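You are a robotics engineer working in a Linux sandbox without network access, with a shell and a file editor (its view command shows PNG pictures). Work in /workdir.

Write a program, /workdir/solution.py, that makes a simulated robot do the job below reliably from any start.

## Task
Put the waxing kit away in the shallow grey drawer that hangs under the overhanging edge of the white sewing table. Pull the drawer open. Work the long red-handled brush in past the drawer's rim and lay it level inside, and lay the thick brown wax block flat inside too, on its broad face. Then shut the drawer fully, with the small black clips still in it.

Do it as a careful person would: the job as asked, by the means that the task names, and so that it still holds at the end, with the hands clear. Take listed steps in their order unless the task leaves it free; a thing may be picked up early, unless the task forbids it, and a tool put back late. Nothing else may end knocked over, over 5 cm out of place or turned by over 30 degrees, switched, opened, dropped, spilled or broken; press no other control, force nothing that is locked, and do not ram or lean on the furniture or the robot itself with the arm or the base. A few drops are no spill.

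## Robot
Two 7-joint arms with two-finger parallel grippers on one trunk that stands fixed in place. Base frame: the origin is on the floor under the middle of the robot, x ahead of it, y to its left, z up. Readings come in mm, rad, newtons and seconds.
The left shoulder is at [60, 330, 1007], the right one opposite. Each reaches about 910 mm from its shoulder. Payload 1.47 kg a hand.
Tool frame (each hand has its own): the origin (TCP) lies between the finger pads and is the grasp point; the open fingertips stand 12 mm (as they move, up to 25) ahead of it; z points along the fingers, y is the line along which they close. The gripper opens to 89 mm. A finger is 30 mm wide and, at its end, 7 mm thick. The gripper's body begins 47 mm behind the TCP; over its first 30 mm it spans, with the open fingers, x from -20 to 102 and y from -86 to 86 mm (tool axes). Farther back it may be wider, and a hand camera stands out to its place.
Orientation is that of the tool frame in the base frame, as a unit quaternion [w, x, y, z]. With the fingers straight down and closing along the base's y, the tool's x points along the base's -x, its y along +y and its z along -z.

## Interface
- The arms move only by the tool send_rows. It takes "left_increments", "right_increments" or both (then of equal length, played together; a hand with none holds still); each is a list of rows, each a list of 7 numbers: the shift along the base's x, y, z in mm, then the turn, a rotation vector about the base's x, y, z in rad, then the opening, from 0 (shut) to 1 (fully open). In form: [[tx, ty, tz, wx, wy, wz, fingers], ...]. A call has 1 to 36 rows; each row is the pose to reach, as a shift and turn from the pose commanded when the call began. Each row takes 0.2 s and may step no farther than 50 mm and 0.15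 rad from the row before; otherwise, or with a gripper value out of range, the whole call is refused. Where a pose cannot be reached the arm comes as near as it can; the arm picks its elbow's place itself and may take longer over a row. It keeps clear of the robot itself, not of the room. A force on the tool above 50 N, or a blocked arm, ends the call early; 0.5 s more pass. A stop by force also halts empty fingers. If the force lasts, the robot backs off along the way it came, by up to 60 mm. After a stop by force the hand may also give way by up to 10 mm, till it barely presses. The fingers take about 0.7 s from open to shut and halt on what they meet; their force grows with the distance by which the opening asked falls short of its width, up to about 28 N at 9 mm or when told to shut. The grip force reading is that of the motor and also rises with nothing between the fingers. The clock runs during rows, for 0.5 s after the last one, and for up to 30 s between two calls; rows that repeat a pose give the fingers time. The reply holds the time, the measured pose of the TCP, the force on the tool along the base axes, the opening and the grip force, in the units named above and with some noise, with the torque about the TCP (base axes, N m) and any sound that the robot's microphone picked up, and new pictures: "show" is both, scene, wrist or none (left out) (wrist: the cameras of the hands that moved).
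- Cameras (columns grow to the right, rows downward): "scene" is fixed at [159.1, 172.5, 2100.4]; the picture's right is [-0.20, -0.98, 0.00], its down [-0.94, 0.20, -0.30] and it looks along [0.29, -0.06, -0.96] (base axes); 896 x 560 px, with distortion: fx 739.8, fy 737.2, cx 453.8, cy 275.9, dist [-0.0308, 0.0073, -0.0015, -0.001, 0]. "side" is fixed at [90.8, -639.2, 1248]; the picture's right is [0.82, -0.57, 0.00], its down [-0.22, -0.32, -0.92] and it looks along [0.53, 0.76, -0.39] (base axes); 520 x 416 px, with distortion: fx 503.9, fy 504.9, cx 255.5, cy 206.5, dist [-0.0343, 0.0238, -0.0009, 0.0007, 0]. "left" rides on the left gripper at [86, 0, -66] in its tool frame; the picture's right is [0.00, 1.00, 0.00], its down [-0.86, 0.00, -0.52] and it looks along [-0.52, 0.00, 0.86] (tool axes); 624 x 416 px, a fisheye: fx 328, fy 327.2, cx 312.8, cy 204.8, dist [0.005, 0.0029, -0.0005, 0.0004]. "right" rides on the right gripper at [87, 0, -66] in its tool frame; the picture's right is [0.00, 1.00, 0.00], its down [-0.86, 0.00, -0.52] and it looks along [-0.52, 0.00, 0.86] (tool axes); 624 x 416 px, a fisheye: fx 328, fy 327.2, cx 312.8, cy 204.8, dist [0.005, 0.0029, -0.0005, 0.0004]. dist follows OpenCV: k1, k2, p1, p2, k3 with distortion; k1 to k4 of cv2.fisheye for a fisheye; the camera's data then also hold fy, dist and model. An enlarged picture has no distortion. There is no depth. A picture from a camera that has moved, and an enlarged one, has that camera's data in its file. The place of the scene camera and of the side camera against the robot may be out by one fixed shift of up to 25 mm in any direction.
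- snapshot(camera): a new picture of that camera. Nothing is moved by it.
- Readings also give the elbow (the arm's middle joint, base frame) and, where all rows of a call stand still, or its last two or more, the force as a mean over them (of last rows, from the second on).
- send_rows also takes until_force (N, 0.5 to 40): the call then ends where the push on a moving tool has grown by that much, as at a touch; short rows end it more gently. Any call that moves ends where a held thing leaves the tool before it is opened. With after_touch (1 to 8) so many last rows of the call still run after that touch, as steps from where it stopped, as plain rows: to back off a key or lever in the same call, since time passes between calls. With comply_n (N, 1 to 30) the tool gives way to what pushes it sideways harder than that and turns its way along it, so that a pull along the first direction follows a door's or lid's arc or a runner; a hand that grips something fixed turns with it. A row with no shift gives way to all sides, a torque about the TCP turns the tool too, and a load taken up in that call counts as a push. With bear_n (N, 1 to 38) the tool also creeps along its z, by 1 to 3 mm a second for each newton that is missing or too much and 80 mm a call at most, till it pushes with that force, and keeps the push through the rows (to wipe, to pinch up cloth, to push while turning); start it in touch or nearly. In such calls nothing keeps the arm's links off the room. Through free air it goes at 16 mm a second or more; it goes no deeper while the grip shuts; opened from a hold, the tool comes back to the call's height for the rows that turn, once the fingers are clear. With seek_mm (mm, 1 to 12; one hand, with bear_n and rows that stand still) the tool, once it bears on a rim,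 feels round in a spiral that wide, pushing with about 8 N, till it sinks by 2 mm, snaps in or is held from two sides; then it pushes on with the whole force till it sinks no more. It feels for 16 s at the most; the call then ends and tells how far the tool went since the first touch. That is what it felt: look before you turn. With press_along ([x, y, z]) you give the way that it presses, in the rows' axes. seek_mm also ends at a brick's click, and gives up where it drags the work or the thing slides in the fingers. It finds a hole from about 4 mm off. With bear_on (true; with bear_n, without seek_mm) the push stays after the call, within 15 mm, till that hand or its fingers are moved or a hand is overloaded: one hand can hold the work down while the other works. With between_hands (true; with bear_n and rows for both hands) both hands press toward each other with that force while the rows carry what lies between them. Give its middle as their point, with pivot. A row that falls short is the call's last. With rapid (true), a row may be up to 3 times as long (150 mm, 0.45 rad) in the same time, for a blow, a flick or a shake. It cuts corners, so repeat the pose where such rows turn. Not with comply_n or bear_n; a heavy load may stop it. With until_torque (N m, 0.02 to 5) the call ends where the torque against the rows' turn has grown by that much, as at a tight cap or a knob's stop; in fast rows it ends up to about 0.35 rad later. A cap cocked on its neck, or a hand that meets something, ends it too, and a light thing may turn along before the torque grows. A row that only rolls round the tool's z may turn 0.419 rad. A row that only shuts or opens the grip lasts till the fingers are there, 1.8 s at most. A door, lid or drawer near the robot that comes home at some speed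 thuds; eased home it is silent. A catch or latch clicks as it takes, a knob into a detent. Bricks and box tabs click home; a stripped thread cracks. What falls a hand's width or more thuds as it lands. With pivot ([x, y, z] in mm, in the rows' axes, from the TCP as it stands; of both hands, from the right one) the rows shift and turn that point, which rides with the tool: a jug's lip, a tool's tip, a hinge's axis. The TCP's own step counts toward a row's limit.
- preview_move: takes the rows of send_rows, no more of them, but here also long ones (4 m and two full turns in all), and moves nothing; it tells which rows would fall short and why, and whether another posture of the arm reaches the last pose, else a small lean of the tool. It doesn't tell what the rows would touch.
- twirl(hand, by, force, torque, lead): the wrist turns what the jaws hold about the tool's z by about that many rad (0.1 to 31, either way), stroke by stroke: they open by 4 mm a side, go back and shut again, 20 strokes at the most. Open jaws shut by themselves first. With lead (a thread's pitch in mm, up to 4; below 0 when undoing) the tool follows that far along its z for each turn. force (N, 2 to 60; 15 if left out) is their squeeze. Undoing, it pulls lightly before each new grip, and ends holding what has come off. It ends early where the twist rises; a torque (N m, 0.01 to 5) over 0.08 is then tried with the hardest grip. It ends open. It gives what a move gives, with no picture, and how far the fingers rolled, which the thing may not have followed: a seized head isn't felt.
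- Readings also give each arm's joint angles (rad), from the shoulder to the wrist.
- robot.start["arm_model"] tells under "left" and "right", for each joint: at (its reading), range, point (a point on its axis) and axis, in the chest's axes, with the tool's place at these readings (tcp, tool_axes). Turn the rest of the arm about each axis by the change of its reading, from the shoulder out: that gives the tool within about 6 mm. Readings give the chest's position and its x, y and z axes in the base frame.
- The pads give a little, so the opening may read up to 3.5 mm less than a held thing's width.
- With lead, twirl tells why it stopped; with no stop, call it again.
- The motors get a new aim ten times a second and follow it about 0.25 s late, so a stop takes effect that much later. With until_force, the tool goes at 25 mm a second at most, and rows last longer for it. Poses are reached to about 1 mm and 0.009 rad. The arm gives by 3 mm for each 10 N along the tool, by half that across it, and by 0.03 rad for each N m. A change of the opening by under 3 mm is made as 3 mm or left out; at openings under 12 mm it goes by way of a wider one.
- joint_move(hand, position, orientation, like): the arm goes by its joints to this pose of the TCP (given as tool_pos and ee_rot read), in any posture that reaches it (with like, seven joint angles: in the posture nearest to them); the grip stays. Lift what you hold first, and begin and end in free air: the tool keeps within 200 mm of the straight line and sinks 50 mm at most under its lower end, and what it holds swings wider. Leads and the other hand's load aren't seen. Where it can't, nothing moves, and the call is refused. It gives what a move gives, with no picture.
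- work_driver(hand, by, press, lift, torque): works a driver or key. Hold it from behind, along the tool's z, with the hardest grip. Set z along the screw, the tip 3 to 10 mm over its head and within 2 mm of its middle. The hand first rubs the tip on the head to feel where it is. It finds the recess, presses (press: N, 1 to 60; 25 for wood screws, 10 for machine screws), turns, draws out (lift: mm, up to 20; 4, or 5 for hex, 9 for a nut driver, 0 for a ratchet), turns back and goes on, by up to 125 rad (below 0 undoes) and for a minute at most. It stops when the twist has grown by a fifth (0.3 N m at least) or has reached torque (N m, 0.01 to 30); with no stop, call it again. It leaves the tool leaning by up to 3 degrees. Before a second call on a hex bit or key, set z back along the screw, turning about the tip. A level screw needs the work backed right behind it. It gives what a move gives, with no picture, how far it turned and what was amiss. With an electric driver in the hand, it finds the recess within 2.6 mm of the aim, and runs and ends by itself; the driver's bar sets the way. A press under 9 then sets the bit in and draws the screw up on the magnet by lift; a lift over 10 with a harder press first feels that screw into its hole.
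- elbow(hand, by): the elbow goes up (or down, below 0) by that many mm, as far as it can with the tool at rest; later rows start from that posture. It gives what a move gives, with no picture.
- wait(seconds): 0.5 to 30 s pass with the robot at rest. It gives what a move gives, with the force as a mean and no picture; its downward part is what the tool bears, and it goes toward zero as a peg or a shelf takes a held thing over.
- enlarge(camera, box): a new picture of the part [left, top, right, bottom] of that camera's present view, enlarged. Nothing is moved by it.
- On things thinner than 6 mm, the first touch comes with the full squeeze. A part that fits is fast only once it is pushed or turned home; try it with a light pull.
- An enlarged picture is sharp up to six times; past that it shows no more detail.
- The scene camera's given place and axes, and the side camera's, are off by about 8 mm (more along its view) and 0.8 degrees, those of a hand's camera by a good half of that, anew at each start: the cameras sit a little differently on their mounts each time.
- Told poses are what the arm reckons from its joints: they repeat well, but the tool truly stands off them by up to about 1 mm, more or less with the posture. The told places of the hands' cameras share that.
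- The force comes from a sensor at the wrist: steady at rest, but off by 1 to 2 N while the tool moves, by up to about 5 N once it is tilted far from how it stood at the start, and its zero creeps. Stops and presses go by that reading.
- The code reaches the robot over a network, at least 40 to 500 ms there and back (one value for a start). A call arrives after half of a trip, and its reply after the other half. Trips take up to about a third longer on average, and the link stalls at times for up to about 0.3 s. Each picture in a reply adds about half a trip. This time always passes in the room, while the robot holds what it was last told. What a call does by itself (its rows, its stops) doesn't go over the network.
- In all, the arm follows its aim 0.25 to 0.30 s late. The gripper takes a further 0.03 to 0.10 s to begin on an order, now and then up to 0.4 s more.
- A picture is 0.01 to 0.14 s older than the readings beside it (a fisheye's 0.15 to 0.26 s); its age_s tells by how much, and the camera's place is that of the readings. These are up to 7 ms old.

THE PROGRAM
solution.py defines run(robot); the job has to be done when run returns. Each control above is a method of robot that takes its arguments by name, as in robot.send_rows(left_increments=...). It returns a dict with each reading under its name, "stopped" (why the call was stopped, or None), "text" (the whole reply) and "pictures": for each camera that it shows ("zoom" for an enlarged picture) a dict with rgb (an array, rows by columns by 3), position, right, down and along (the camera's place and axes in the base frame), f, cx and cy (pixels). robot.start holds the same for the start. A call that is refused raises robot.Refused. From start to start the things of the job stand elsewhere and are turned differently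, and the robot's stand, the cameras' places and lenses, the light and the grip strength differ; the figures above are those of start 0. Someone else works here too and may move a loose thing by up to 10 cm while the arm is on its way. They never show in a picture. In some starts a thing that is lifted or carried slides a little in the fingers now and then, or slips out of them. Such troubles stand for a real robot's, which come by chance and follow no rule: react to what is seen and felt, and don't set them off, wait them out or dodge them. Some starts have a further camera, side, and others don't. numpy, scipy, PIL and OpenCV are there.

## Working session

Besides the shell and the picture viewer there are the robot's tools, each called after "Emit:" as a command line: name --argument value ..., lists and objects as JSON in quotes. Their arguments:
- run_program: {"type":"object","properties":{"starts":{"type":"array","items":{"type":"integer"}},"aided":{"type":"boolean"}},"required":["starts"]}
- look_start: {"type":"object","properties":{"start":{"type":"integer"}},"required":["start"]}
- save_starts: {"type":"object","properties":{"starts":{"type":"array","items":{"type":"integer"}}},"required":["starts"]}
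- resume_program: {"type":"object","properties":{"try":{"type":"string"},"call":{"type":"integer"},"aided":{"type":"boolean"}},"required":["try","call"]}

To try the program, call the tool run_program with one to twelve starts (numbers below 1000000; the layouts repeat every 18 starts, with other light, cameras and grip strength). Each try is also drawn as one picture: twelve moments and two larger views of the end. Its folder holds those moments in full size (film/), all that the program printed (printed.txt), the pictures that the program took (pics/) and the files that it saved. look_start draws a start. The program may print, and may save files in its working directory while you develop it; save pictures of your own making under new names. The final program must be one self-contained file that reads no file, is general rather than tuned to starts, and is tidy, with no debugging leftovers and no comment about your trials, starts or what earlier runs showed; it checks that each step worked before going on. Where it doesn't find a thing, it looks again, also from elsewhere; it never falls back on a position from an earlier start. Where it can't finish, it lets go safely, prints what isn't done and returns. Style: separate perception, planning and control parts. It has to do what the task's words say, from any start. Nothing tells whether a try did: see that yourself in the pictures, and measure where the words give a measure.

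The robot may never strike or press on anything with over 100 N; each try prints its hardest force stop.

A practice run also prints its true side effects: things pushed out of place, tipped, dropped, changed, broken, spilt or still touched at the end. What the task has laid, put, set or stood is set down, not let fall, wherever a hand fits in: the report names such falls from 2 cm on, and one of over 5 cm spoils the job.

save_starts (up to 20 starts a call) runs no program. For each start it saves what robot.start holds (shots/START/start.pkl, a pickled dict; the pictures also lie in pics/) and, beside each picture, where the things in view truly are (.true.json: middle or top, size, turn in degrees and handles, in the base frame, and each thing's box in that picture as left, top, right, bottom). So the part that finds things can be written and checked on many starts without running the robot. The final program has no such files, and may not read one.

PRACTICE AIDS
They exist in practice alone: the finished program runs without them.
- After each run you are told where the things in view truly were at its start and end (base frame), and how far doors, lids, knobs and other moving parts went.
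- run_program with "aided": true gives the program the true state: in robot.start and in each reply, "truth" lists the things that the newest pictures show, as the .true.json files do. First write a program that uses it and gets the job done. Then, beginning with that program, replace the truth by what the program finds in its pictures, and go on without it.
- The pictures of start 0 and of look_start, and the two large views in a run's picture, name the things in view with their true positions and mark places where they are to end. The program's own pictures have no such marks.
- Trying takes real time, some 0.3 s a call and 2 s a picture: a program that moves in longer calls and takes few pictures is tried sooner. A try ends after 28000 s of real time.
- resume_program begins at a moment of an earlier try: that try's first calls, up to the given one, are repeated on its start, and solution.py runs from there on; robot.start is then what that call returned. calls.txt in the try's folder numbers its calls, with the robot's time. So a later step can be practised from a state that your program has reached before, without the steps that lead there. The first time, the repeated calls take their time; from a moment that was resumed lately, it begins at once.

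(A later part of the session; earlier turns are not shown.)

```bash
cd /workdir && wc -l dev/src/*.py && cat dev/src/0_head.py dev/src/1_perception.py
```

```text
  269 dev/src/0_head.py
  435 dev/src/1_perception.py
  254 dev/src/2_planning.py
  123 dev/src/3_control.py
  285 dev/src/4_job.py
   45 dev/src/9_dev.py
 1411 total
"""Put the brush and the wax block away in the sewing table's drawer, then shut it.

Parts: known shapes, perception (pictures to poses), planning (poses to grips, places
and routes), control (arm motions) and the job itself. Lengths are in mm, angles in rad.
"""
from dataclasses import dataclass, replace

import cv2
import numpy as np
from scipy.ndimage import gaussian_filter, map_coordinates
from scipy.optimize import least_squares
from scipy.spatial.transform import Rotation


class Trouble(Exception):
    """A step could not be done."""


# ======================================================================================
# Geometry and known shapes
# ======================================================================================

UP = np.array([0.0, 0.0, 1.0])
FINGERS_DOWN = np.diag([-1.0, 1.0, -1.0])


def wrap(angle):
    return (angle + np.pi) % (2 * np.pi) - np.pi


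def turn(vector):
    return cv2.Rodrigues(np.asarray(vector, float))[0]


def turn_vector(matrix):
    return Rotation.from_matrix(matrix).as_rotvec()


def unit(vectors):
    return vectors / (np.linalg.norm(vectors, axis=-1, keepdims=True) + 1e-12)


def grid(*ranges):
    return np.stack(np.meshgrid(*ranges, indexing="ij"), -1).astype(float)


def combinations(*ranges):
    return grid(*ranges).reshape(-1, len(ranges))


def plane(xs, ys, z):
    return grid(xs, ys, [z])[:, :, 0]


def ramp(value, zero, one):
    return np.clip((value - zero) / (one - zero), 0, 1)


def outline(profile, spacing=7.0):
    """Points round and along a flat shape given as (x, width) pairs."""
    xs, widths = np.array(profile, float).T
    x = np.linspace(xs[0], xs[-1], int(np.ptp(xs) / spacing) + 2)
    half = np.interp(x, xs, widths) / 2
    parts = [np.c_[x, half], np.c_[x, -half], np.c_[x, 0 * x][::2]]
    for end in (0, -1):
        y = np.linspace(-half[end], half[end], int(widths[end] / spacing) + 2)
        parts.append(np.c_[np.full_like(y, x[end]), y])
    return np.vstack(parts)


def rectangle(length, width):
    return outline([(-length / 2, width), (length / 2, width)])


@dataclass(frozen=True)
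class Pose:
    """A frame: its origin and its axes (columns) in the parent frame."""
    at: np.ndarray
    axes: np.ndarray

    @staticmethod
    def level(at, yaw):
        return Pose(np.array(at, float), turn(UP * yaw))

    @property
    def yaw(self):
        return float(np.arctan2(self.axes[1, 0], self.axes[0, 0]))

    @property
    def tilt(self):
        return float(np.arccos(min(1.0, abs(self.axes[2, 2]))))

    def outer(self, points):
        return np.asarray(points, float) @ self.axes.T + self.at

    def inner(self, points):
        return (np.asarray(points, float) - self.at) @ self.axes

    def shifted(self, by):
        return Pose(self.at + by, self.axes)

    def moved(self, motion):
        """Shifted by the first three numbers, and turned on the spot by the last three."""
        return Pose(self.at + motion[:3], turn(motion[3:]) @ self.axes)

    def at_height(self, z):
        return self.shifted(UP * (z - self.at[2]))

    def inverse(self):
        return Pose(-self.at @ self.axes, self.axes.T)

    def __matmul__(self, other):
        return Pose(self.outer(other.at), self.axes @ other.axes)


ORIGIN = Pose(np.zeros(3), np.eye(3))


def hand_pose(at, yaw, lean=0.0):
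    """Fingers down, then leant towards +x. At yaw 0 the camera is on the robot's side."""
    return Pose(np.array(at, float), turn([0, -lean, 0]) @ turn(UP * yaw) @ FINGERS_DOWN)


class Gripper:
    """The gripper's shape in the tool frame."""
    FULL = 88.8
    # Outline edges of one fully open finger, as its camera sees them: from, to, outward, samples.
    FINGER_EDGES = (
        ((16, 46.5, 10.5), (16, 49.5, 10.5), (0, 0, 1), 4),
        ((10, 44.4, 11.8), (-11, 44.4, 11.8), (0, 0, 1), 12),
        ((-14.6, 44.4, 6), (-14.6, 44.4, -20), (-1, 0, 0), 12),
        ((16, 51.1, 9), (16, 51.1, 1), (0, 1, 0), 5),
        ((16, 52, -5), (16, 52, -19), (0, 1, 0), 8),
    )

    @staticmethod
    def tips(opening):
        """How far the fingertips stand ahead of the TCP; the fingers swing on links."""
        return float(np.sqrt(55.0 ** 2 - (opening / 2 - 9) ** 2) - 30)

    @classmethod
    def boxes(cls, opening):
        """Corners of boxes round the parts that hide something from the hand's camera."""
        half, tip = opening / 2, cls.tips(opening)
        one_side = [combinations([-16, 17], [half, half + 8], [tip - 42, tip]),
                    combinations([-9, 9], [half, half + 15], [tip - 42, tip - 8]),
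                    combinations([-16, 16], [half + 2, half + 18], [tip - 75, tip - 39]),
                    np.vstack([combinations([-8, 8], [half + 10], [tip - 80, tip - 38]),
                               combinations([-8, 8], [half + 50], [tip - 80, tip - 66])]),
                    combinations([-25, 25], [0, 52], [-80, -47])]
        return one_side + [box * [1, -1, 1] for box in one_side]

    @classmethod
    def skin(cls, opening):
        """Points along the outer edges of fingers, links, body, plug and camera."""
        half, tip, knuckle = opening / 2, cls.tips(opening), 53.5 + 0.39 * opening
        lines = ([(0, half, tip), (16, half, tip), (16, half + 7, tip), (-16, half + 7, tip), (-16, half, tip)],
                 [(9, half + 14, tip - 8), (-9, half + 14, tip - 8)],
                 *([(x, half + 14, tip - 8), (x, half + 18, tip - 40), (x, half + 33, tip - 57),
                    (x, knuckle, -52), (x, knuckle, -90)] for x in (-9, 9)),
                 *([(x, half + 8, tip), (x, half + 8, tip - 40), (x, half + 18, -47)] for x in (-16, 16)),
                 *([(x, 0, -47), (x, 48, -47), (x, 48, -130)] for x in (-28, 30)),
                 [(30, 18, -55), (102, 18, -47), (110, 18, -70), (110, 18, -100)],
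                 [(-57, 18, -80), (-57, 18, -130)])
        points = np.vstack([np.linspace(a, b, int(np.linalg.norm(np.subtract(a, b)) / 12) + 2)
                            for line in lines for a, b in zip(line, line[1:])])
        return np.unique(np.vstack([points, points * [1, -1, 1]]), axis=0)


@dataclass(frozen=True)
class Desk:
    """The table with its drawer.

    The frame's origin is the middle of the shut drawer's handle, with x into the table
    and z up. The drawer's own frame is the same, drawn out by `opening`.
    """
    frame: Pose
    opening: float = 0.0

    EDGE, TOP, BEVEL, UNDERSIDE = 25.7, 80.0, 2.5, 40.0
    PANEL, PANEL_HALF, PANEL_LOW, PANEL_HIGH = 35.7, 160.7, -39.6, 37.5
    FRONT, BACK, HALF, FLOOR, RIM = 43.0, 303.0, 147.0, -29.0, 31.0
    BOW_HALF, TRAVEL = 59.0, 240.0

    @property
    def drawer(self):
        return self.frame.shifted(-self.opening * self.frame.axes[:, 0])

    @property
    def top_z(self):
        return self.frame.at[2] + self.TOP

    @property
    def uncovered(self):
        """Where the table's edge hangs over the drawer, in the drawer's frame."""
        return self.opening + self.EDGE

    @property
    def floor_z(self):
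        return self.frame.at[2] + self.FLOOR


@dataclass(frozen=True)
class Grip:
    """A grip from above: its place along the thing, the hand's yaw against it, and its width.

    With a pitch, the fingers point towards the camera's side, which gives the arm more reach.
    """
    along: float
    yaw: float
    width: float
    pitch: float = 0.0


@dataclass(frozen=True, eq=False)
class Thing:
    """A thing to put away. Its frame is at its middle, x along it, z through its broad face."""
    name: str
    height: float
    footprint: np.ndarray
    coloured: np.ndarray      # convex pieces of the part that has the telling colour
    hues: tuple               # degrees
    saturations: tuple        # from "not this colour" to "surely this colour"
    grips: tuple                  # the best first
    period: float = 2 * np.pi     # the turn after which it looks the same again
    cover: tuple = ()             # corners of a flat part that may hide the coloured one
    rests: tuple = (ORIGIN,)      # the ways in which it can come to rest, against lying flat

    def turn_between(self, start, end):
        """The least turn that takes the thing from one pose's yaw to the other's."""
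        return (end.yaw - start.yaw + self.period / 2) % self.period - self.period / 2

    def apart(self, first, second):
        """How far two of its poses differ, a degree counting as a millimetre."""
        return max(np.linalg.norm((first.at - second.at)[:2]), np.degrees(abs(self.turn_between(first, second))))


def both_ways(*grips):
    return tuple(replace(grip, yaw=grip.yaw + half_turn) for grip in grips for half_turn in (0, np.pi))


def handle_pieces(profile, thickness):
    angle = np.linspace(0, 2 * np.pi, 12, endpoint=False)
    across, upward = (np.sign(v) * np.abs(v) ** 0.8 / 2 for v in (np.cos(angle), np.sin(angle)))
    rings = [np.c_[np.full(12, x), width * across, min(thickness, 0.6 * width) * upward]
             for x, width in profile]
    return np.array([np.vstack(pair) for pair in zip(rings, rings[1:])])


def bevelled_box(size, bevel):
    signs = combinations(*[[-1, 1]] * 3)
    half = np.array(size) / 2
    return np.array([np.vstack([signs * (half - bevel + bevel * axis) for axis in np.eye(3)])])


BRUSH_HANDLE = [(-111.5, 6), (-108, 17.5), (-101, 25.5), (-84, 29.3), (-66, 27.3), (-48, 21.3),
                (-34, 19), (-25, 21.5), (-12, 33), (0, 41.5), (15, 47)]
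BRUSH = Thing(
    "brush", 17.0, outline(BRUSH_HANDLE + [(16, 51), (110, 52)]), handle_pieces(BRUSH_HANDLE, 14.0),
    hues=(-22, 13), saturations=(0.16, 0.36),
    grips=both_ways(Grip(-37, 0, 24), Grip(-75, 0, 29), Grip(32, 0, 50)),
    cover=((15, -25, 8), (15, 25, 8), (50, 25, 8), (50, -25, 8)))
BLOCK = Thing(
    "wax block", 22.0, rectangle(70, 45), bevelled_box((69.5, 43.5, 21.5), 3.5),
    hues=(13, 44), saturations=(0.18, 0.36),
    grips=both_ways(Grip(0, 0, 45), Grip(0, np.pi / 2, 70), Grip(18, 0, 45), Grip(-18, 0, 45)), period=np.pi,
    rests=(ORIGIN, ORIGIN.moved([0, 0, 11.5, np.pi / 2, 0, 0]), ORIGIN.moved([0, 0, 24, 0, np.pi / 2, 0])))


# ======================================================================================
# Perception
# ======================================================================================

class View:
    """A hand camera's picture. `mount` corrects the camera's told pose, in its own axes."""

    def __init__(self, picture, tool, opening, mount):
        self.picture, self.tool, self.opening, self.mount = picture, tool, opening, mount
        self.rgb = np.asarray(picture["rgb"])
        told = Pose(np.array(picture["position"], float),
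                    np.column_stack([picture[axis] for axis in ("right", "down", "along")]))
        self.pose = told @ mount
        self._clear = None

    def remounted(self, mount):
        return View(self.picture, self.tool, self.opening, mount)

    def swivelled(self, by):
        """With the camera turned about the fingers, which then still show where they did."""
        fingers = self.pose.inner(self.tool.at)
        return self.remounted(self.mount @ Pose(fingers - turn(by) @ fingers, turn(by)))

    def project(self, points):
        local, lens = self.pose.inner(points), self.picture
        radius = np.hypot(local[..., 0], local[..., 1]) + 1e-9
        angle = np.arctan2(radius, local[..., 2])
        if lens.get("model") == "fisheye":
            spread, terms = np.minimum(angle, 1.8), lens["dist"]
        else:
            spread, terms = np.tan(np.minimum(angle, 1.1)), lens.get("dist", ())[:2]
        spread = spread * (1 + sum(k * spread ** (2 * n + 2) for n, k in enumerate(terms)))
        focal = [lens["f"], lens.get("fy", lens["f"])]
        return local[..., :2] * (spread / radius)[..., None] * focal + [lens["cx"], lens["cy"]]

    @property
    def clear(self):
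        """1 where the gripper does not hide the room, else 0."""
        if self._clear is None:
            hidden = np.zeros(self.rgb.shape[:2], np.uint8)
            for box in Gripper.boxes(self.opening):
                corners = np.round(self.project(self.tool.outer(box))).astype(np.int32)
                cv2.fillConvexPoly(hidden, cv2.convexHull(corners), 1)
            self._clear = 1 - cv2.dilate(hidden, np.ones((7, 7), np.uint8)).astype(np.float32)
        return self._clear

    def shows(self, pixels):
        return sample(self.clear, pixels, "constant") > 0.99

    def colours(self, points):
        """The colours seen towards these points, and which of the points are in view."""
        pixels = self.project(points)
        return sample(self.rgb, pixels), self.shows(pixels)

    def across(self, points, tangents):
        """Pixels of points on edges, and the directions across those edges in the picture."""
        pixels = self.project(points)
        along = unit(self.project(points + 0.1 * tangents) - pixels)
        return pixels, along[..., ::-1] * [-1, 1]


def sample(image, pixels, border="nearest"):
    if image.ndim == 3:
        return np.stack([sample(image[..., k], pixels, border) for k in range(3)], -1)
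    return map_coordinates(image, [pixels[..., 1], pixels[..., 0]], np.float32, 1, border)


def blurred(image, sigma):
    return cv2.GaussianBlur(image.astype(np.float32), (0, 0), sigma)


def tidied(mask, gaps, specks):
    """The mask with gaps closed and specks removed, both up to so many cells wide."""
    mask = cv2.morphologyEx(mask.astype(np.uint8), cv2.MORPH_CLOSE, np.ones((gaps, gaps), np.uint8))
    return cv2.morphologyEx(mask, cv2.MORPH_OPEN, np.ones((specks, specks), np.uint8))


def nearest_steps(strength, pixels, normals, span):
    """Where `strength` peaks within `span` pixels across each edge point, and how high."""
    offsets = np.arange(-span, span + 0.01, 0.125)
    line = pixels[:, None] + offsets[:, None] * normals[:, None]
    profile = strength(line, normals[:, None])
    peak = np.argmax(profile * (1 - 0.4 * (offsets / span) ** 2), 1)
    height = profile[np.arange(len(peak)), peak]
    near = np.abs(offsets - offsets[peak, None]) < 1.5
    weight = np.maximum(profile - 0.6 * height[:, None], 0) * near + 1e-9
    return pixels + normals * (weight @ offsets / weight.sum(1))[:, None], height


# ---- the hand camera's mount ---------------------------------------------------------

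def measure_mount(views):
    """How a camera sits on its mount, from where its open fingers show. None if they don't."""
    view = views[-1].remounted(ORIGIN)
    points, tangents, outward = [], [], []
    for mirror in ([1, 1, 1], [1, -1, 1]):
        for *ends, out, count in Gripper.FINGER_EDGES:
            start, end = view.tool.outer(np.multiply(ends, mirror))
            points += list(np.linspace(start, end, count))
            tangents += [unit(end - start)] * count
< truncated lines 378-413 >
...log = blurred(np.log(view.rgb + 12.0), sigma)
        grey = log.mean(2, keepdims=True)
        self.image, self.sigma = grey + 3 * blurred(log - grey, 1.0), sigma

    def step(self, at, normal):
        return sample(self.image, at + self.sigma * normal) - sample(self.image, at - self.sigma * normal)

    def strength(self, at, normal):
        return np.linalg.norm(self.step(at, normal), axis=-1)


def edge_samples(segments):
    """Points and tangents along (from, to, count) segments."""
    points = [np.linspace(a, b, n) for a, b, n in segments]
    tangents = [np.tile(unit(np.subtract(b, a)), (n, 1)) for a, b, n in segments]
    return np.vstack(points), np.vstack(tangents)


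def by_segment(values, segments):
    """Split values of edge samples (second axis) into those of each segment."""
    return np.split(values, np.cumsum([count for _, _, count in segments])[:-1], 1)


def crosswise(x, z, half, count=40):
    return (x, -half, z), (x, half, z), count


TABLE_EDGES = [crosswise(Desk.EDGE, z, 280) for z in (Desk.TOP - Desk.BEVEL, Desk.UNDERSIDE)]
PANEL_EDGES = [crosswise(Desk.PANEL, Desk.PANEL_LOW, Desk.PANEL_HALF - 4)] + [
    ((Desk.PANEL, y, Desk.PANEL_LOW + 3), (Desk.PANEL, y, 12), 16) for y in (-Desk.PANEL_HALF, Desk.PANEL_HALF)]
BOW_EDGES = [((12, y + side, 0), (30, y + side, 0), 5) for y in (-Desk.BOW_HALF, Desk.BOW_HALF) for side in (-4, 4)]
RIM_EDGES = [crosswise(Desk.PANEL, Desk.PANEL_HIGH, 130, 25), crosswise(Desk.FRONT, Desk.RIM, 130, 25),
             crosswise(-3.5, 0, 30, 12), crosswise(4.5, 0, 30, 12)] + BOW_EDGES


def edge_scores(views, segments, origins, yaws, sigma):
    """For level frames at all yaws and origins, how well their segments lie on even edges."""
    points, tangents = edge_samples(segments)
    scores = np.zeros((len(yaws), len(origins)))
    for view in views:
        edges = Edges(view, sigma)
        for row, yaw in zip(scores, yaws):
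            axes = turn(UP * yaw)
            pixels, normals = view.across(origins[:, None] + points @ axes.T, tangents @ axes.T)
            steps = np.tanh(edges.step(pixels, normals) / 0.12) * view.shows(pixels)[..., None]
            row += sum(np.linalg.norm(part.sum(1), axis=1) for part in by_segment(steps, segments))
    return scores


def best_frame(views, segments, origins, yaws):
    scores = edge_scores(views, segments, origins, yaws, 2.0)
    k, n = np.unravel_index(np.argmax(scores), scores.shape)
    return Pose.level(origins[n], yaws[k])


def table_height(pairs):
    """The height of the plane on which the two views of each pair agree best."""
    def detail(view, points):
        colours, seen = view.colours(points)
        grey = np.log(colours.mean(2) + 20)
        seen = cv2.erode(seen.astype(np.uint8), np.ones((7, 7), np.uint8))
        fine = blurred(grey, 1.0)
        return np.tanh(8 * (fine - blurred(fine, 2.5))) * seen

    heights = np.arange(680.0, 940.0, 4.0)
    agreement = []
    for z in heights:
        points = plane(np.arange(350, 1000, 4), np.arange(-500, 500, 4), z)
        maps = np.array([[detail(view, points) for view in pair] for pair in pairs])
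        both = (maps != 0).all(1)
        first, second = maps[:, 0][both], maps[:, 1][both]
        agreement.append(first @ second / np.sqrt((first @ first + 50) * (second @ second + 50)))
    return float(heights[np.argmax(gaussian_filter(agreement, 0.8))])


def find_table(left, right):
    """From two views of each camera, a desk frame whose place along the table's edge is open."""
    z = table_height([left, right, *zip(left, right)]) - Desk.TOP
    views = left + right
    origins = combinations(np.arange(280, 820, 3), [0], [z])
    return best_frame(views, TABLE_EDGES, origins, np.radians(np.arange(-20, 20.1, 1)))


def find_drawer(views, table):
    """Search along the table's edge for the shut drawer's panel and handle."""
    near = table.outer(combinations(np.arange(-18, 18.1, 2), [0], np.arange(-18, 18.1, 2)))
    table = best_frame(views, TABLE_EDGES, near, table.yaw + np.radians([-1, -0.5, 0, 0.5, 1]))
    along = table.outer(combinations(np.arange(-6, 6.1, 3), np.arange(-400, 400, 3), [0]))
    return best_frame(views, PANEL_EDGES + BOW_EDGES, along, [table.yaw])


def fit_desk(cameras, guess):
    """Refine the desk's frame together with the aim of each camera (a list of its views).

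    Returns the frame and the cameras' mounts, or None if table and shut drawer don't show there.
    """
    segments = TABLE_EDGES + PANEL_EDGES
    points, tangents = edge_samples(segments)
    pictures = [(view.shows, Edges(view, 0.9)) for views in cameras for view in views]
    state = np.r_[guess.at, guess.yaw, np.zeros(3 * len(cameras))]

    def unpack(trial):
        aimed = [view.swivelled(by) for views, by in zip(cameras, trial[4:].reshape(-1, 3)) for view in views]
        return Pose.level(trial[:3], trial[3]), aimed

    def misfit(trial):
        frame, aimed = unpack(trial)
        return np.array([np.sum((view.project(frame.outer(points)) - found) * normals, 1) * usable
                         for view, (found, normals, usable) in zip(aimed, matches)])

    for span in (9, 6, 4, 2.5):
        (frame, aimed), matches = unpack(state), []
        for view, (shows, edges) in zip(aimed, pictures):
            pixels, normals = view.across(frame.outer(points), tangents @ frame.axes.T)
            found, height = nearest_steps(edges.strength, pixels, normals, span)
            matches.append((found, normals, shows(pixels) & shows(found) & (height > 0.04)))
        state = least_squares(lambda trial: np.r_[misfit(trial).ravel(), 150 * trial[4:]], state,
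                              loss="cauchy", f_scale=span / 5, x_scale="jac").x
    matched = (np.abs(misfit(state)) < 1.0) & np.array([usable for *_, usable in matches])
    if min(part.mean(1).max() for part in by_segment(matched, segments)) < 0.6:
        return None
    mounts = [views[0].swivelled(by).mount for views, by in zip(cameras, state[4:].reshape(-1, 3))]
    return unpack(state)[0], mounts


def measure_opening(views, desk, segments):
    """How far the drawer is out, by these edges of it; in doubt, nearest to what was thought."""
    shifts = np.arange(-30, min(60, desk.opening + 6), 0.5)
    origins = desk.drawer.outer(combinations(shifts, [0], [0]))
    scores = edge_scores(views, segments, origins, [desk.frame.yaw], 1.0)[0]
    return float(desk.opening - shifts[np.argmax(scores * (1 + 0.15 * ramp(np.abs(shifts), 7, 3)))])


def find_clips(view, desk):
    """Points (x, y in the drawer's frame) of the drawer's floor that dark things cover."""
    cells = plane(np.arange(Desk.FRONT + 2, desk.uncovered), np.arange(3 - Desk.HALF, Desk.HALF - 2), Desk.FLOOR + 4)
    colours, seen = view.colours(desk.drawer.outer(cells))
    light = blurred(colours.max(2), 1.0)
    # The walls' shadows run along whole rows and columns.
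    bare = np.outer(np.percentile(light, 80, 1), np.percentile(light, 80, 0)) / np.percentile(light, 80)
    _, labels = cv2.connectedComponents(tidied((light < 0.6 * bare) & seen, 9, 7))
    return cells[(labels > 0) & (np.bincount(labels.ravel())[labels] > 450)][:, :2]


# ---- brush and block -----------------------------------------------------------------

def table_cells(desk, step):
    return desk.frame.outer(plane(np.arange(Desk.EDGE + 6, 450, step), np.arange(-400, 650, step), Desk.TOP))


def table_colour(view, desk):
    """The colour in which the white table shows in this picture."""
    colours, seen = view.colours(table_cells(desk, 10))
    colours = colours[seen]
    pale = colours[np.ptp(colours, axis=1) < 0.3 * colours.max(1)]
    return np.median(pale, 0) if len(pale) > 30 else np.full(3, 200.0)


def colour_match(view, thing, desk):
    """For each pixel, from 0 to 1, how well it has the thing's colour."""
    white = table_colour(view, desk)
    balanced = (blurred(view.rgb, 0.6) / white).astype(np.float32)
    hue, saturation, value = cv2.split(cv2.cvtColor(balanced, cv2.COLOR_RGB2HSV))
    hue = (hue + 180) % 360 - 180
    low, high = thing.hues
    return (ramp(hue, low - 3, low + 3) * ramp(hue, high + 3, high - 3)
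            * ramp(saturation, *thing.saturations)
            * ramp(saturation * value * white.mean(), 12, 26)).astype(np.float32)


@dataclass(frozen=True)
class Sighting:
    pose: Pose
    quality: float            # 1: the thing's outline is filled with its colour, and no more
    in_view: float            # the share of the outline that the picture shows


class Silhouette:
    """Compares a thing's outline with its colour in one picture, both cast on a level plane."""
    CELL = 0.7

    def __init__(self, view, thing, match, centre, radius=105):
        self.eye, self.thing = view.pose.at, thing
        self.corner = centre - [radius, radius, 0]
        offsets = np.arange(0, 2 * radius, self.CELL)
        pixels = view.project(self.corner + plane(offsets, offsets, 0))
        highlight = cv2.getStructuringElement(cv2.MORPH_ELLIPSE, (17, 17))
        self.match = cv2.morphologyEx(sample(match, pixels), cv2.MORPH_CLOSE, highlight)
        self.seen = view.shows(pixels)

    def cast(self, points):
        """The cells, in sixteenths, on which the lines of sight through these points fall."""
        rays = points - self.eye
        hits = self.eye + rays * (self.corner[2] - self.eye[2]) / np.minimum(rays[..., 2:], -10)
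        return np.round((hits - self.corner)[..., 1::-1] * 16 / self.CELL).astype(np.int32)

    def draw(self, pose):
        canvas = np.zeros(self.seen.shape, np.uint8)
        for piece in self.cast(pose.outer(self.thing.coloured)):
            cv2.fillConvexPoly(canvas, cv2.convexHull(piece), 1, cv2.LINE_8, 4)
        if self.thing.cover:
            cv2.fillConvexPoly(canvas, self.cast(pose.outer(self.thing.cover)), 0, cv2.LINE_8, 4)
        return canvas

    def misfit(self, pose, blur):
        return blurred((self.draw(pose) - self.match) * self.seen, blur / self.CELL)[::2, ::2].ravel()

    def best_shift(self, pose):
        """The score and pose where the outline, shifted along the plane, covers the colour best."""
        coarse = 4
        inside = self.draw(pose)[::coarse, ::coarse].astype(np.float32)
        pattern = 1.5 * inside - 0.5 * cv2.dilate(inside, np.ones((5, 5), np.uint8))
        gain = ((2 * self.match - 1) * self.seen)[::coarse, ::coarse]
        scores = cv2.filter2D(gain, -1, pattern, borderType=cv2.BORDER_CONSTANT)
        cell = np.array(np.unravel_index(np.argmax(scores), scores.shape)) - np.array(scores.shape) // 2
        return float(scores.max()), pose.shifted(np.r_[cell * coarse * self.CELL, 0])

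    def judge(self, pose):
        inside = self.draw(pose)
        ring = (cv2.dilate(inside, np.ones((17, 17), np.uint8)) > inside) & self.seen
        shown = (inside > 0) & self.seen
        if not shown.any() or not ring.any():
            return 0.0, 0.0
        return self.match[shown].mean() - self.match[ring].mean(), shown.sum() / inside.sum()


# Ways in which a thing may move: a shift and a turn vector each, of about a millimetre's effect.
FREELY = np.diag([1, 1, 1, 0.04, 0.025, 0.025])
ON_A_PLANE = FREELY[[0, 1, 5]]


def fit_outline(views, matches, thing, pose, motions):
    """Move the thing from a guess, in the given ways, until its outline fits in all views."""
    middle = pose.outer(thing.coloured.mean((0, 1)))
    silhouettes = [Silhouette(view, thing, match, middle) for view, match in zip(views, matches)]

    def misfit(motion):
        return np.concatenate([silhouette.misfit(pose.moved(motion), blur) for silhouette in silhouettes])

    for blur in (4.0, 1.5):
        for _ in range(10):
            slopes = np.array([misfit(motion) - misfit(-motion) for motion in motions]) / 2
            step = np.linalg.solve(slopes @ slopes.T + 0.03 * np.eye(len(motions)), -slopes @ misfit(np.zeros(6)))
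            pose = pose.moved(step @ motions / max(1, np.abs(step).max() / 6))
            if np.abs(step).max() < 0.1 * blur:
                break
    return Sighting(pose, *np.mean([silhouette.judge(pose) for silhouette in silhouettes], 0))


def find_lying(view, match, thing, surface):
    """Sightings of the thing lying flat on a surface (a grid of points 2 mm apart), the best first."""
    cells = surface + UP * thing.height / 2
    count, labels = cv2.connectedComponents(
        tidied(sample(match * view.clear, view.project(cells), "constant") > 0.5, 5, 5))
    middle = thing.coloured.mean((0, 1))
    sightings = []
    for patch in (cells[labels == label] for label in range(1, count)):
        if not 150 < len(patch) < 6000:
            continue
        silhouette = Silhouette(view, thing, match, patch.mean(0), 140)
        guesses = [silhouette.best_shift(Pose.level(patch.mean(0) - turn(UP * yaw) @ middle, yaw))
                   for yaw in np.arange(0, thing.period, np.radians(10))]
        guesses = [pose for _, pose in sorted(guesses, key=lambda guess: -guess[0])]
        rivals = [pose for pose in guesses if thing.apart(pose, guesses[0]) > 45]
        sightings += [fit_outline([view], [match], thing, pose, ON_A_PLANE) for pose in guesses[:1] + rivals[:1]]
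    return sorted(sightings, key=lambda sighting: -sighting.quality * min(1.0, 0.4 + sighting.in_view))


def find_on_table(view, thing, desk):
    return find_lying(view, colour_match(view, thing, desk), thing, table_cells(desk, 2))


def find_in_drawer(views, thing, desk):
    """The best sighting of the thing in the drawer, however it lies there, or None."""
    floor = desk.drawer.outer(plane(np.arange(0, desk.uncovered + 30, 2), np.arange(-190, 190, 2), Desk.FLOOR))
    matches = [colour_match(view, thing, desk) for view in views]
    guesses = [found.pose for view, match in zip(views, matches) for found in find_lying(view, match, thing, floor)[:1]]
    if not guesses:
        return None
    resting = max((fit_outline(views, matches, thing, guess @ rest, ON_A_PLANE)
                   for guess in guesses for rest in thing.rests), key=lambda sighting: sighting.quality)
    askew = fit_outline(views, matches, thing, resting.pose, FREELY)
    note("resting/askew", resting.quality, askew.quality)  # DEV
    best = askew if askew.quality > resting.quality + 0.07 else resting
    return best if best.quality > 0.55 else None


def find_in_hand(view, thing, desk, expected):
    """The held thing, which may have slid or tipped between the pads."""
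    x, y, z = view.tool.axes.T
    motions = np.array([[*x, 0, 0, 0], [*z, 0, 0, 0], [0, 0, 0, *(0.025 * y)]])
    return fit_outline([view], [colour_match(view, thing, desk)], thing, expected, motions)


def clutter_on_table(view, desk):
    """Points (base frame) where something dark or strongly coloured hides the table's top."""
    cells = table_cells(desk, 4)
    colours, seen = view.colours(cells)
    colours = colours / table_colour(view, desk)
    return cells[tidied((colours.min(2) < 0.66 * np.clip(colours.max(2), 0.6, None)) & seen, 1, 3) > 0]
```

```bash
cd /workdir && cat dev/src/2_planning.py dev/src/3_control.py
```

```text
# ======================================================================================
# Planning
# ======================================================================================

STAND_FRONT = 150.0           # the robot's own mounting plate ends here, at the handle's height
TIP_GAP = 2.0                 # between the fingertips and the surface that a thing lies on
RELEASE_PLAY = 7.0            # the jaws open this much wider than a thing inside the drawer
CARRY_LIFT = 35.0             # of a carried thing over a clear table


@dataclass(frozen=True)
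class Shoulder:
    at: np.ndarray
    sign: int                 # +1 left, -1 right

    REACH, WRIST_OFFSET, WRIST_BACK = 628.0, 76.0, 247.0

    def middle_yaw(self, points):
        """The hand's yaw at these points for which the wrist is in the middle of its range."""
        offset = np.asarray(points)[..., :2] - self.at[:2]
        return np.arctan2(offset[..., 1], offset[..., 0]) + self.sign * np.pi

    def wrist_roll(self, points, yaw):
        return wrap(yaw - self.middle_yaw(points))

    def forward_yaw(self, point):
        """The yaw nearest to 0 that keeps the wrist off its limit."""
        limit = self.middle_yaw(point) - self.sign * 2.7
        return self.sign * max(0.0, self.sign * float(limit))

    def overreach(self, hand):
        """By how much a pose of the hand lies beyond the arm's easy reach."""
        x, y, z = hand.inner(self.at)
        return float(np.hypot(np.hypot(x, y) - self.WRIST_OFFSET, z + self.WRIST_BACK)) - self.REACH

    def within_reach(self, hand):
        return hand.shifted(unit((self.at - hand.at) * [1, 1, 0]) * max(0.0, self.overreach(hand)))


@dataclass(frozen=True)
class Hold:
    """A way to hold the drawer, in its frame."""
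    point: tuple
    lean: float
    opening: float
    widths: tuple             # what the shut jaws read when they have it
    room: float               # needed between the handle and the robot's mounting plate

    def pose(self, desk, shoulder, back=0.0):
        local = hand_pose(self.point, shoulder.sign * np.pi / 2, self.lean)
        return desk.drawer @ local.shifted(-(12 + back) * local.axes[:, 2])

    def farthest(self, desk):
        """How far the drawer can be out while it is held in this way."""
        free = (desk.frame.at[0] - STAND_FRONT - self.room) / desk.frame.axes[0, 0]
        return float(np.clip(free, 0, Desk.TRAVEL - 2))


HANDLE = Hold((0, 0, 0), np.radians(45), 30, (5, 13), 110)
PANEL_TOP = Hold((39, 0, 30), 0.0, 30, (2, 11), 22)


def rest_pose(shoulder, desk):
    return hand_pose([360, shoulder.sign * 420, desk.top_z + 220], shoulder.sign * np.pi / 2)


def first_lookouts(shoulder, attempt):
    """Two high views ahead, for a table whose place is not known yet."""
    shift = np.array([-35, shoulder.sign * 45, 25]) * attempt
    places = [([385, shoulder.sign * 200, 1110], 10), ([470, shoulder.sign * 135, 1050], 14)]
    return [hand_pose(at + shift, shoulder.forward_yaw(at + shift), np.radians(lean)) for at, lean in places]


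def front_lookout(shoulder, frame, y):
    """A view of the table's edge and of what hangs under it."""
    at = frame.outer([-75, y, 185])
    return hand_pose(at, shoulder.forward_yaw(at), np.radians(13))


def side_lookout(shoulder, frame, y):
    """A view along the table's edge: it tells an error in the camera's aim from one in the desk's place."""
    return frame @ hand_pose([-70, y, 200], shoulder.sign * np.pi / 2)


def drawer_lookouts(shoulder, desk):
    """Two views down into the open drawer."""
    places = ((desk.uncovered - 45, 45), (125, 30))
    return [desk.drawer @ hand_pose([x, -shoulder.sign * y, 255], shoulder.sign * np.pi / 2) for x, y in places]


def table_lookout(shoulder, desk, y):
    at = desk.frame.outer([35, y - desk.frame.at[1], Desk.TOP + 260])
    return shoulder.within_reach(hand_pose(at, shoulder.forward_yaw(at), np.radians(13)))


def laid_out(places, points):
    """The ground plan of some points, put at each of the places (x, y, yaw)."""
    cos, sin = np.cos(places[:, 2:]), np.sin(places[:, 2:])
    x, y = points.T[:2]
    return np.stack([places[:, :1] + cos * x - sin * y, places[:, 1:2] + sin * x + cos * y], -1)


def place_of(pose, frame):
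    return np.array([[*frame.inner(pose.at)[:2], pose.yaw - frame.yaw]])


class DistanceMap:
    """Distances in a plane to the nearest of some points."""
    HALF = 700

    def __init__(self, *point_sets):
        free = np.ones((2 * self.HALF, 2 * self.HALF), np.uint8)
        for points in point_sets:
            free[self.cell(points)] = 0
        self.distance = np.minimum(cv2.distanceTransform(free, cv2.DIST_L2, 5), 200)

    def cell(self, points):
        index = np.clip(np.round(points).astype(int) + self.HALF, 0, 2 * self.HALF - 1)
        return index[..., 0], index[..., 1]

    def __call__(self, points):
        return self.distance[self.cell(points)]


def away_from(points, thing, place, margin):
    """Those of some flat points that do not belong to the thing at this place."""
    return points[DistanceMap(laid_out(place, thing.footprint))(points) > margin]


def hand_on(thing, grip):
    """The gripping hand's pose in the thing's frame."""
    axes = turn(UP * grip.yaw) @ FINGERS_DOWN @ turn([0, grip.pitch, 0])
    tips = Gripper.tips(grip.width)
    x, y, _ = [grip.along, 0, 0] - (tips - 10) * axes[:, 2]
    lowest = tips * np.cos(grip.pitch) + 15 * abs(np.sin(grip.pitch))
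    return Pose(np.array([x, y, TIP_GAP + lowest - thing.height / 2]), axes)


def levelled(pose, grip):
    """A thing's pose, turned level about the place where it is gripped."""
    return Pose.level(pose.outer([grip.along, 0, 0]) - turn(UP * pose.yaw) @ [grip.along, 0, 0], pose.yaw)


def workable_grips(thing, pose, shoulder):
    """The thing's grips that the arm can take, each with the least pitch that it needs."""
    for rank, grip in enumerate(thing.grips):
        for pitch in np.radians([0, 8, -8, 15, -15, 22, 30, 38, 45]):
            pitched = replace(grip, pitch=pitch)
            hand = levelled(pose, grip) @ hand_on(thing, pitched)
            if (shoulder.overreach(hand.shifted(UP * 35)) <= 0
                    and abs(shoulder.wrist_roll(hand.at, pose.yaw + grip.yaw)) < 2.6):
                yield pitched, 8 * (rank // 2) + 15 * abs(pitch)
                break


class DrawerRoom:
    """The free room in the open drawer, in its frame."""
    PLAY = 14.0               # how much wider than a thing the jaws open to take it here

    def __init__(self, desk, clips, stowed):
        self.desk, self.clips = desk, DistanceMap(clips)
        self.stowed = DistanceMap(*[laid_out(place_of(pose, desk.drawer), thing.footprint)
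                                    for thing, pose in stowed.items()])

    def gap(self, places, points, heights=0.0):
        """The least clearance of points that come straight down to these heights over the floor."""
        flat = laid_out(places, points)
        x, y, z = flat[..., 0], flat[..., 1], heights + Desk.FLOOR
        beside_or_above = ((x - Desk.PANEL - 4, z - Desk.PANEL_HIGH),
                           (np.minimum(x - Desk.FRONT, Desk.HALF - np.abs(y)), z - Desk.RIM),
                           (self.desk.uncovered - x, z - Desk.TOP),
                           (self.clips(flat), heights - 8), (self.stowed(flat), heights - 23))
        return np.min([np.maximum(*pair).min(-1) for pair in beside_or_above], 0)

    def hand_gap(self, places, thing, hand, opening, lift=0.0):
        skin = hand.outer(Gripper.skin(opening))
        return self.gap(places, skin, skin[:, 2] + thing.height / 2 + lift)

    def best_place(self, thing, hand, width, shoulder, now):
        """The merit and pose of the best place for a thing at `now`, with `hand` in its frame."""
        drawer = self.desk.drawer
        roll_now = shoulder.wrist_roll(now.at, now.yaw + hand.yaw + np.pi)

        def merit(places):
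            gaps = self.gap(places, thing.footprint)
            free = gaps > 0
            gaps[free] = np.minimum(gaps[free], self.hand_gap(places[free], thing, hand, width + RELEASE_PLAY))
            gaps[~free] = -100
            at = drawer.outer(np.c_[laid_out(places, hand.at[None])[:, 0], 0 * gaps])
            roll = shoulder.wrist_roll(at, places[:, 2] + drawer.yaw + hand.yaw + np.pi)
            room_taken = 0.01 * places[:, 0] + 0.005 * places[:, 1]
            return np.minimum(gaps, 14) - 1.2 * np.abs(roll - roll_now) - room_taken - 100 * (np.abs(roll) > 2.6)

        places = combinations(np.arange(67, 235, 8), np.arange(-120, 121, 10), np.radians(np.arange(0, 360, 10)))
        coarse = places[np.argsort(merit(places))[-8:]]
        nearby = combinations(np.arange(-6, 7, 1.5), np.arange(-12, 13, 3), np.radians(np.arange(-7.5, 8, 2.5)))
        places = (coarse[:, None] + nearby).reshape(-1, 3)
        merits = merit(places)
        x, y, yaw = places[np.argmax(merits)]
        return float(merits.max()), drawer @ Pose.level([x, y, Desk.FLOOR + thing.height / 2], yaw)

    def grip_merit(self, thing, grip, pose, shoulder):
        pose = levelled(pose, grip)
        lift = pose.at[2] - thing.height / 2 - self.desk.floor_z
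        place = place_of(pose, self.desk.drawer)
        gap = self.hand_gap(place, thing, hand_on(thing, grip), grip.width + self.PLAY, lift)[0]
        return 3 * min(gap, 6) if gap >= 0 else -np.inf

    def route(self, thing, start, _place):
        return [start.at_height(self.desk.top_z + CARRY_LIFT + thing.height / 2)]

    def lies_well(self, thing, pose):
        """Whether the thing lies level on the bare floor, within the walls."""
        core = thing.footprint - 5 * np.sign(thing.footprint)
        return (pose.tilt < np.radians(6) and abs(pose.at[2] - thing.height / 2 - self.desk.floor_z) < 5
                and self.gap(place_of(pose, self.desk.drawer), core)[0] > 0)


class TableRoom:
    """What else lies on the table round a thing, in the desk's frame."""
    PLAY = 22.0
    TALLEST = 80.0

    def __init__(self, drawer, clutter, thing, pose):
        self.drawer, self.frame = drawer, drawer.desk.frame
        points = self.frame.inner(clutter)[:, :2]
        self.clutter = DistanceMap(away_from(points, thing, place_of(pose, self.frame), 1.3 * thing.height))

    def grip_merit(self, thing, grip, pose, shoulder):
        """How well a grip suits both the thing's surroundings and a place in the drawer."""
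        hand = hand_on(thing, grip)
        skin = hand.outer(Gripper.skin(min(grip.width + self.PLAY, Gripper.FULL)))
        crowded = self.clutter(laid_out(place_of(pose, self.frame), skin))[0] < 3
        lowest = np.min(skin[crowded, 2] + thing.height / 2, initial=self.TALLEST)
        return self.drawer.best_place(thing, hand, grip.width, shoulder, pose)[0] - 0.2 * (self.TALLEST - lowest)

    def route(self, thing, start, place):
        """Poses for a carried thing: over the table to the drawer, then out over its place."""
        here, there = place_of(start, self.frame)[0], place_of(place, self.frame)[0]
        lane = Desk.EDGE + 55
        there[2] = here[2] + wrap(there[2] - here[2])
        stops = np.array([here, [lane, here[1], there[2]], [lane, *there[1:]], there])
        swept = np.vstack([np.linspace(a, b, 25) for a, b in zip(stops, stops[1:])])
        lift = CARRY_LIFT if self.clutter(laid_out(swept, thing.footprint)).min() > 8 else self.TALLEST + 20
        return [self.frame @ Pose.level([x, y, Desk.TOP + lift + thing.height / 2], yaw) for x, y, yaw in stops]


def choose_grip(thing, pose, shoulder, room):
    """The best grip on a thing that lies at `pose` in this room, or None."""
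    merits = {grip: room.grip_merit(thing, grip, pose, shoulder) - cost
              for grip, cost in workable_grips(thing, pose, shoulder)}
    return max((grip for grip in merits if merits[grip] > -np.inf), key=merits.get, default=None)


# ======================================================================================
# Control
# ======================================================================================

class Slipped(Trouble):
    """The held thing left the fingers."""


class Arm:
    """Moves one arm and keeps its newest readings."""
    MAX_ROWS, MAX_TURN = 34, 0.13

    def __init__(self, robot, side):
        self.robot, self.side, self.reply = robot, side, robot.start
        base = np.add(robot.start["chest position"], robot.start["arm_model"][side]["point"][0])
        self.shoulder = Shoulder(base, 1 if side == "left" else -1)
        self.fingers = min(1.0, self.width / Gripper.FULL)
        self.mount = ORIGIN
        self.held_width = None
        wrist = self.reply[side + "_joint angles"][6]
        self.yaw = float(self.shoulder.middle_yaw(self.pose.at)) + self.shoulder.sign * wrist

    @property
    def pose(self):
        w, x, y, z = self.reply[self.side + "_ee_rot"]
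        return Pose(np.array(self.reply[self.side + "_tool_pos"], float),
                    Rotation.from_quat([x, y, z, w]).as_matrix())

    @property
    def width(self):
        return float(self.reply[self.side + "_gripper_width"])

    @property
    def force(self):
        return np.array(self.reply[self.side + "_force"], float)

    def send(self, motions, **options):
        """Play rows of shift and turn. Returns why the call stopped early, or None."""
        rows = [[*map(float, motion), self.fingers] for motion in motions]
        self.reply = self.robot.send_rows(**{self.side + "_increments": rows}, **options)
        if self.held_width is not None and self.width < 0.5 * self.held_width:
            self.held_width = None
            raise Slipped(f"what the {self.side} hand held has left the fingers")
        return self.reply["stopped"]

    def look(self):
        self.send(np.zeros((2, 6)), show="wrist")
        return View(self.reply["pictures"][self.side], self.pose, self.width, self.mount)

    def look_from(self, pose):
        self.fingers = 1.0
        self.move(pose, exact=False)
        return self.look()

    def open(self, width=Gripper.FULL):
        self.held_width = None
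        self.fingers = min(1.0, width / Gripper.FULL)
        self.send(np.zeros((2, 6)))

    def shut(self):
        self.fingers = 0.0
        self.send(np.zeros((3, 6)))
        return self.width

    @staticmethod
    def coordinates(pose, near_yaw):
        """Position, yaw (unwound to lie near the given one) and tilt of a hand's pose."""
        axis = np.cross(-UP, pose.axes[:, 2])
        tilt = unit(axis) * np.arctan2(np.linalg.norm(axis), -pose.axes[2, 2])
        yaw = Pose(pose.at, turn(-tilt) @ pose.axes @ FINGERS_DOWN).yaw
        return np.r_[pose.at, near_yaw + wrap(yaw - near_yaw), tilt[:2]]

    def move(self, target, step=45.0, exact=True):
        """Go straight to a pose, easing in and out, and turning the way that the wrist allows."""
        end = self.coordinates(target, self.shoulder.middle_yaw(target.at))
        for _ in range(5):
            here = self.pose
            start = self.coordinates(here, self.yaw)
            change = end - start
            angle = abs(change[3]) + np.linalg.norm(change[4:])
            rows = 1.5 * max(np.linalg.norm(change[:3]) / step, angle / self.MAX_TURN) + 1
            calls = np.ceil(rows / self.MAX_ROWS)
            time = np.linspace(0, 1, int(np.ceil(rows / calls)) + 1)[1:]
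            path = start + np.outer(3 * time ** 2 - 2 * time ** 3, change / calls)
            axes = [turn([*c[4:], 0]) @ turn(UP * c[3]) @ FINGERS_DOWN for c in path]
            motions = np.c_[path[:, :3] - here.at, turn_vector(axes @ here.axes.T)]
            self.yaw = (start[3] + path[-1, 3]) / 2
            stopped = self.send(np.vstack([motions, motions[-1]]))
            if stopped:
                raise Trouble(f"the {self.side} arm was stopped: {stopped}")
            if calls == 1:
                break
        short = end - self.coordinates(self.pose, self.yaw)
        if exact and (np.linalg.norm(short[:3]) > 8 or np.abs(short[3:]).max() > 0.08):
            raise Trouble(f"the {self.side} arm falls short of its aim")

    def swing(self, target):
        """Go by the joints to a pose high in free air, ending with the elbow up."""
        middle, sign = self.shoulder.middle_yaw(target.at), self.shoulder.sign
        yaw = self.coordinates(target, middle)[3]
        posture = [np.pi - sign * middle, -0.3, 0, 2.2, 0, 1.2, sign * (yaw - middle)]
        x, y, z, w = map(float, Rotation.from_matrix(target.axes).as_quat())
        try:
            self.reply = self.robot.joint_move(hand=self.side, position=target.at.tolist(),
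                                               orientation=[w, x, y, z], like=list(map(float, posture)))
            self.yaw = yaw
        except self.robot.Refused:
            self.move(target, exact=False)

    def feel(self, shift, force, step=5.0, **options):
        """Shift slowly until the push grows by `force`. Returns whether it did."""
        rows = max(1, int(np.ceil(np.linalg.norm(shift) / step)))
        for count in map(len, np.array_split(np.arange(rows), np.ceil(rows / self.MAX_ROWS))):
            motions = np.outer(np.arange(1, count + 1) / rows, np.r_[shift, 0, 0, 0])
            if self.send(motions, until_force=force, **options):
                return True
        return False

    def rise_to(self, z):
        if z > self.pose.at[2] + 3:
            self.move(self.pose.at_height(z), step=30, exact=False)
```

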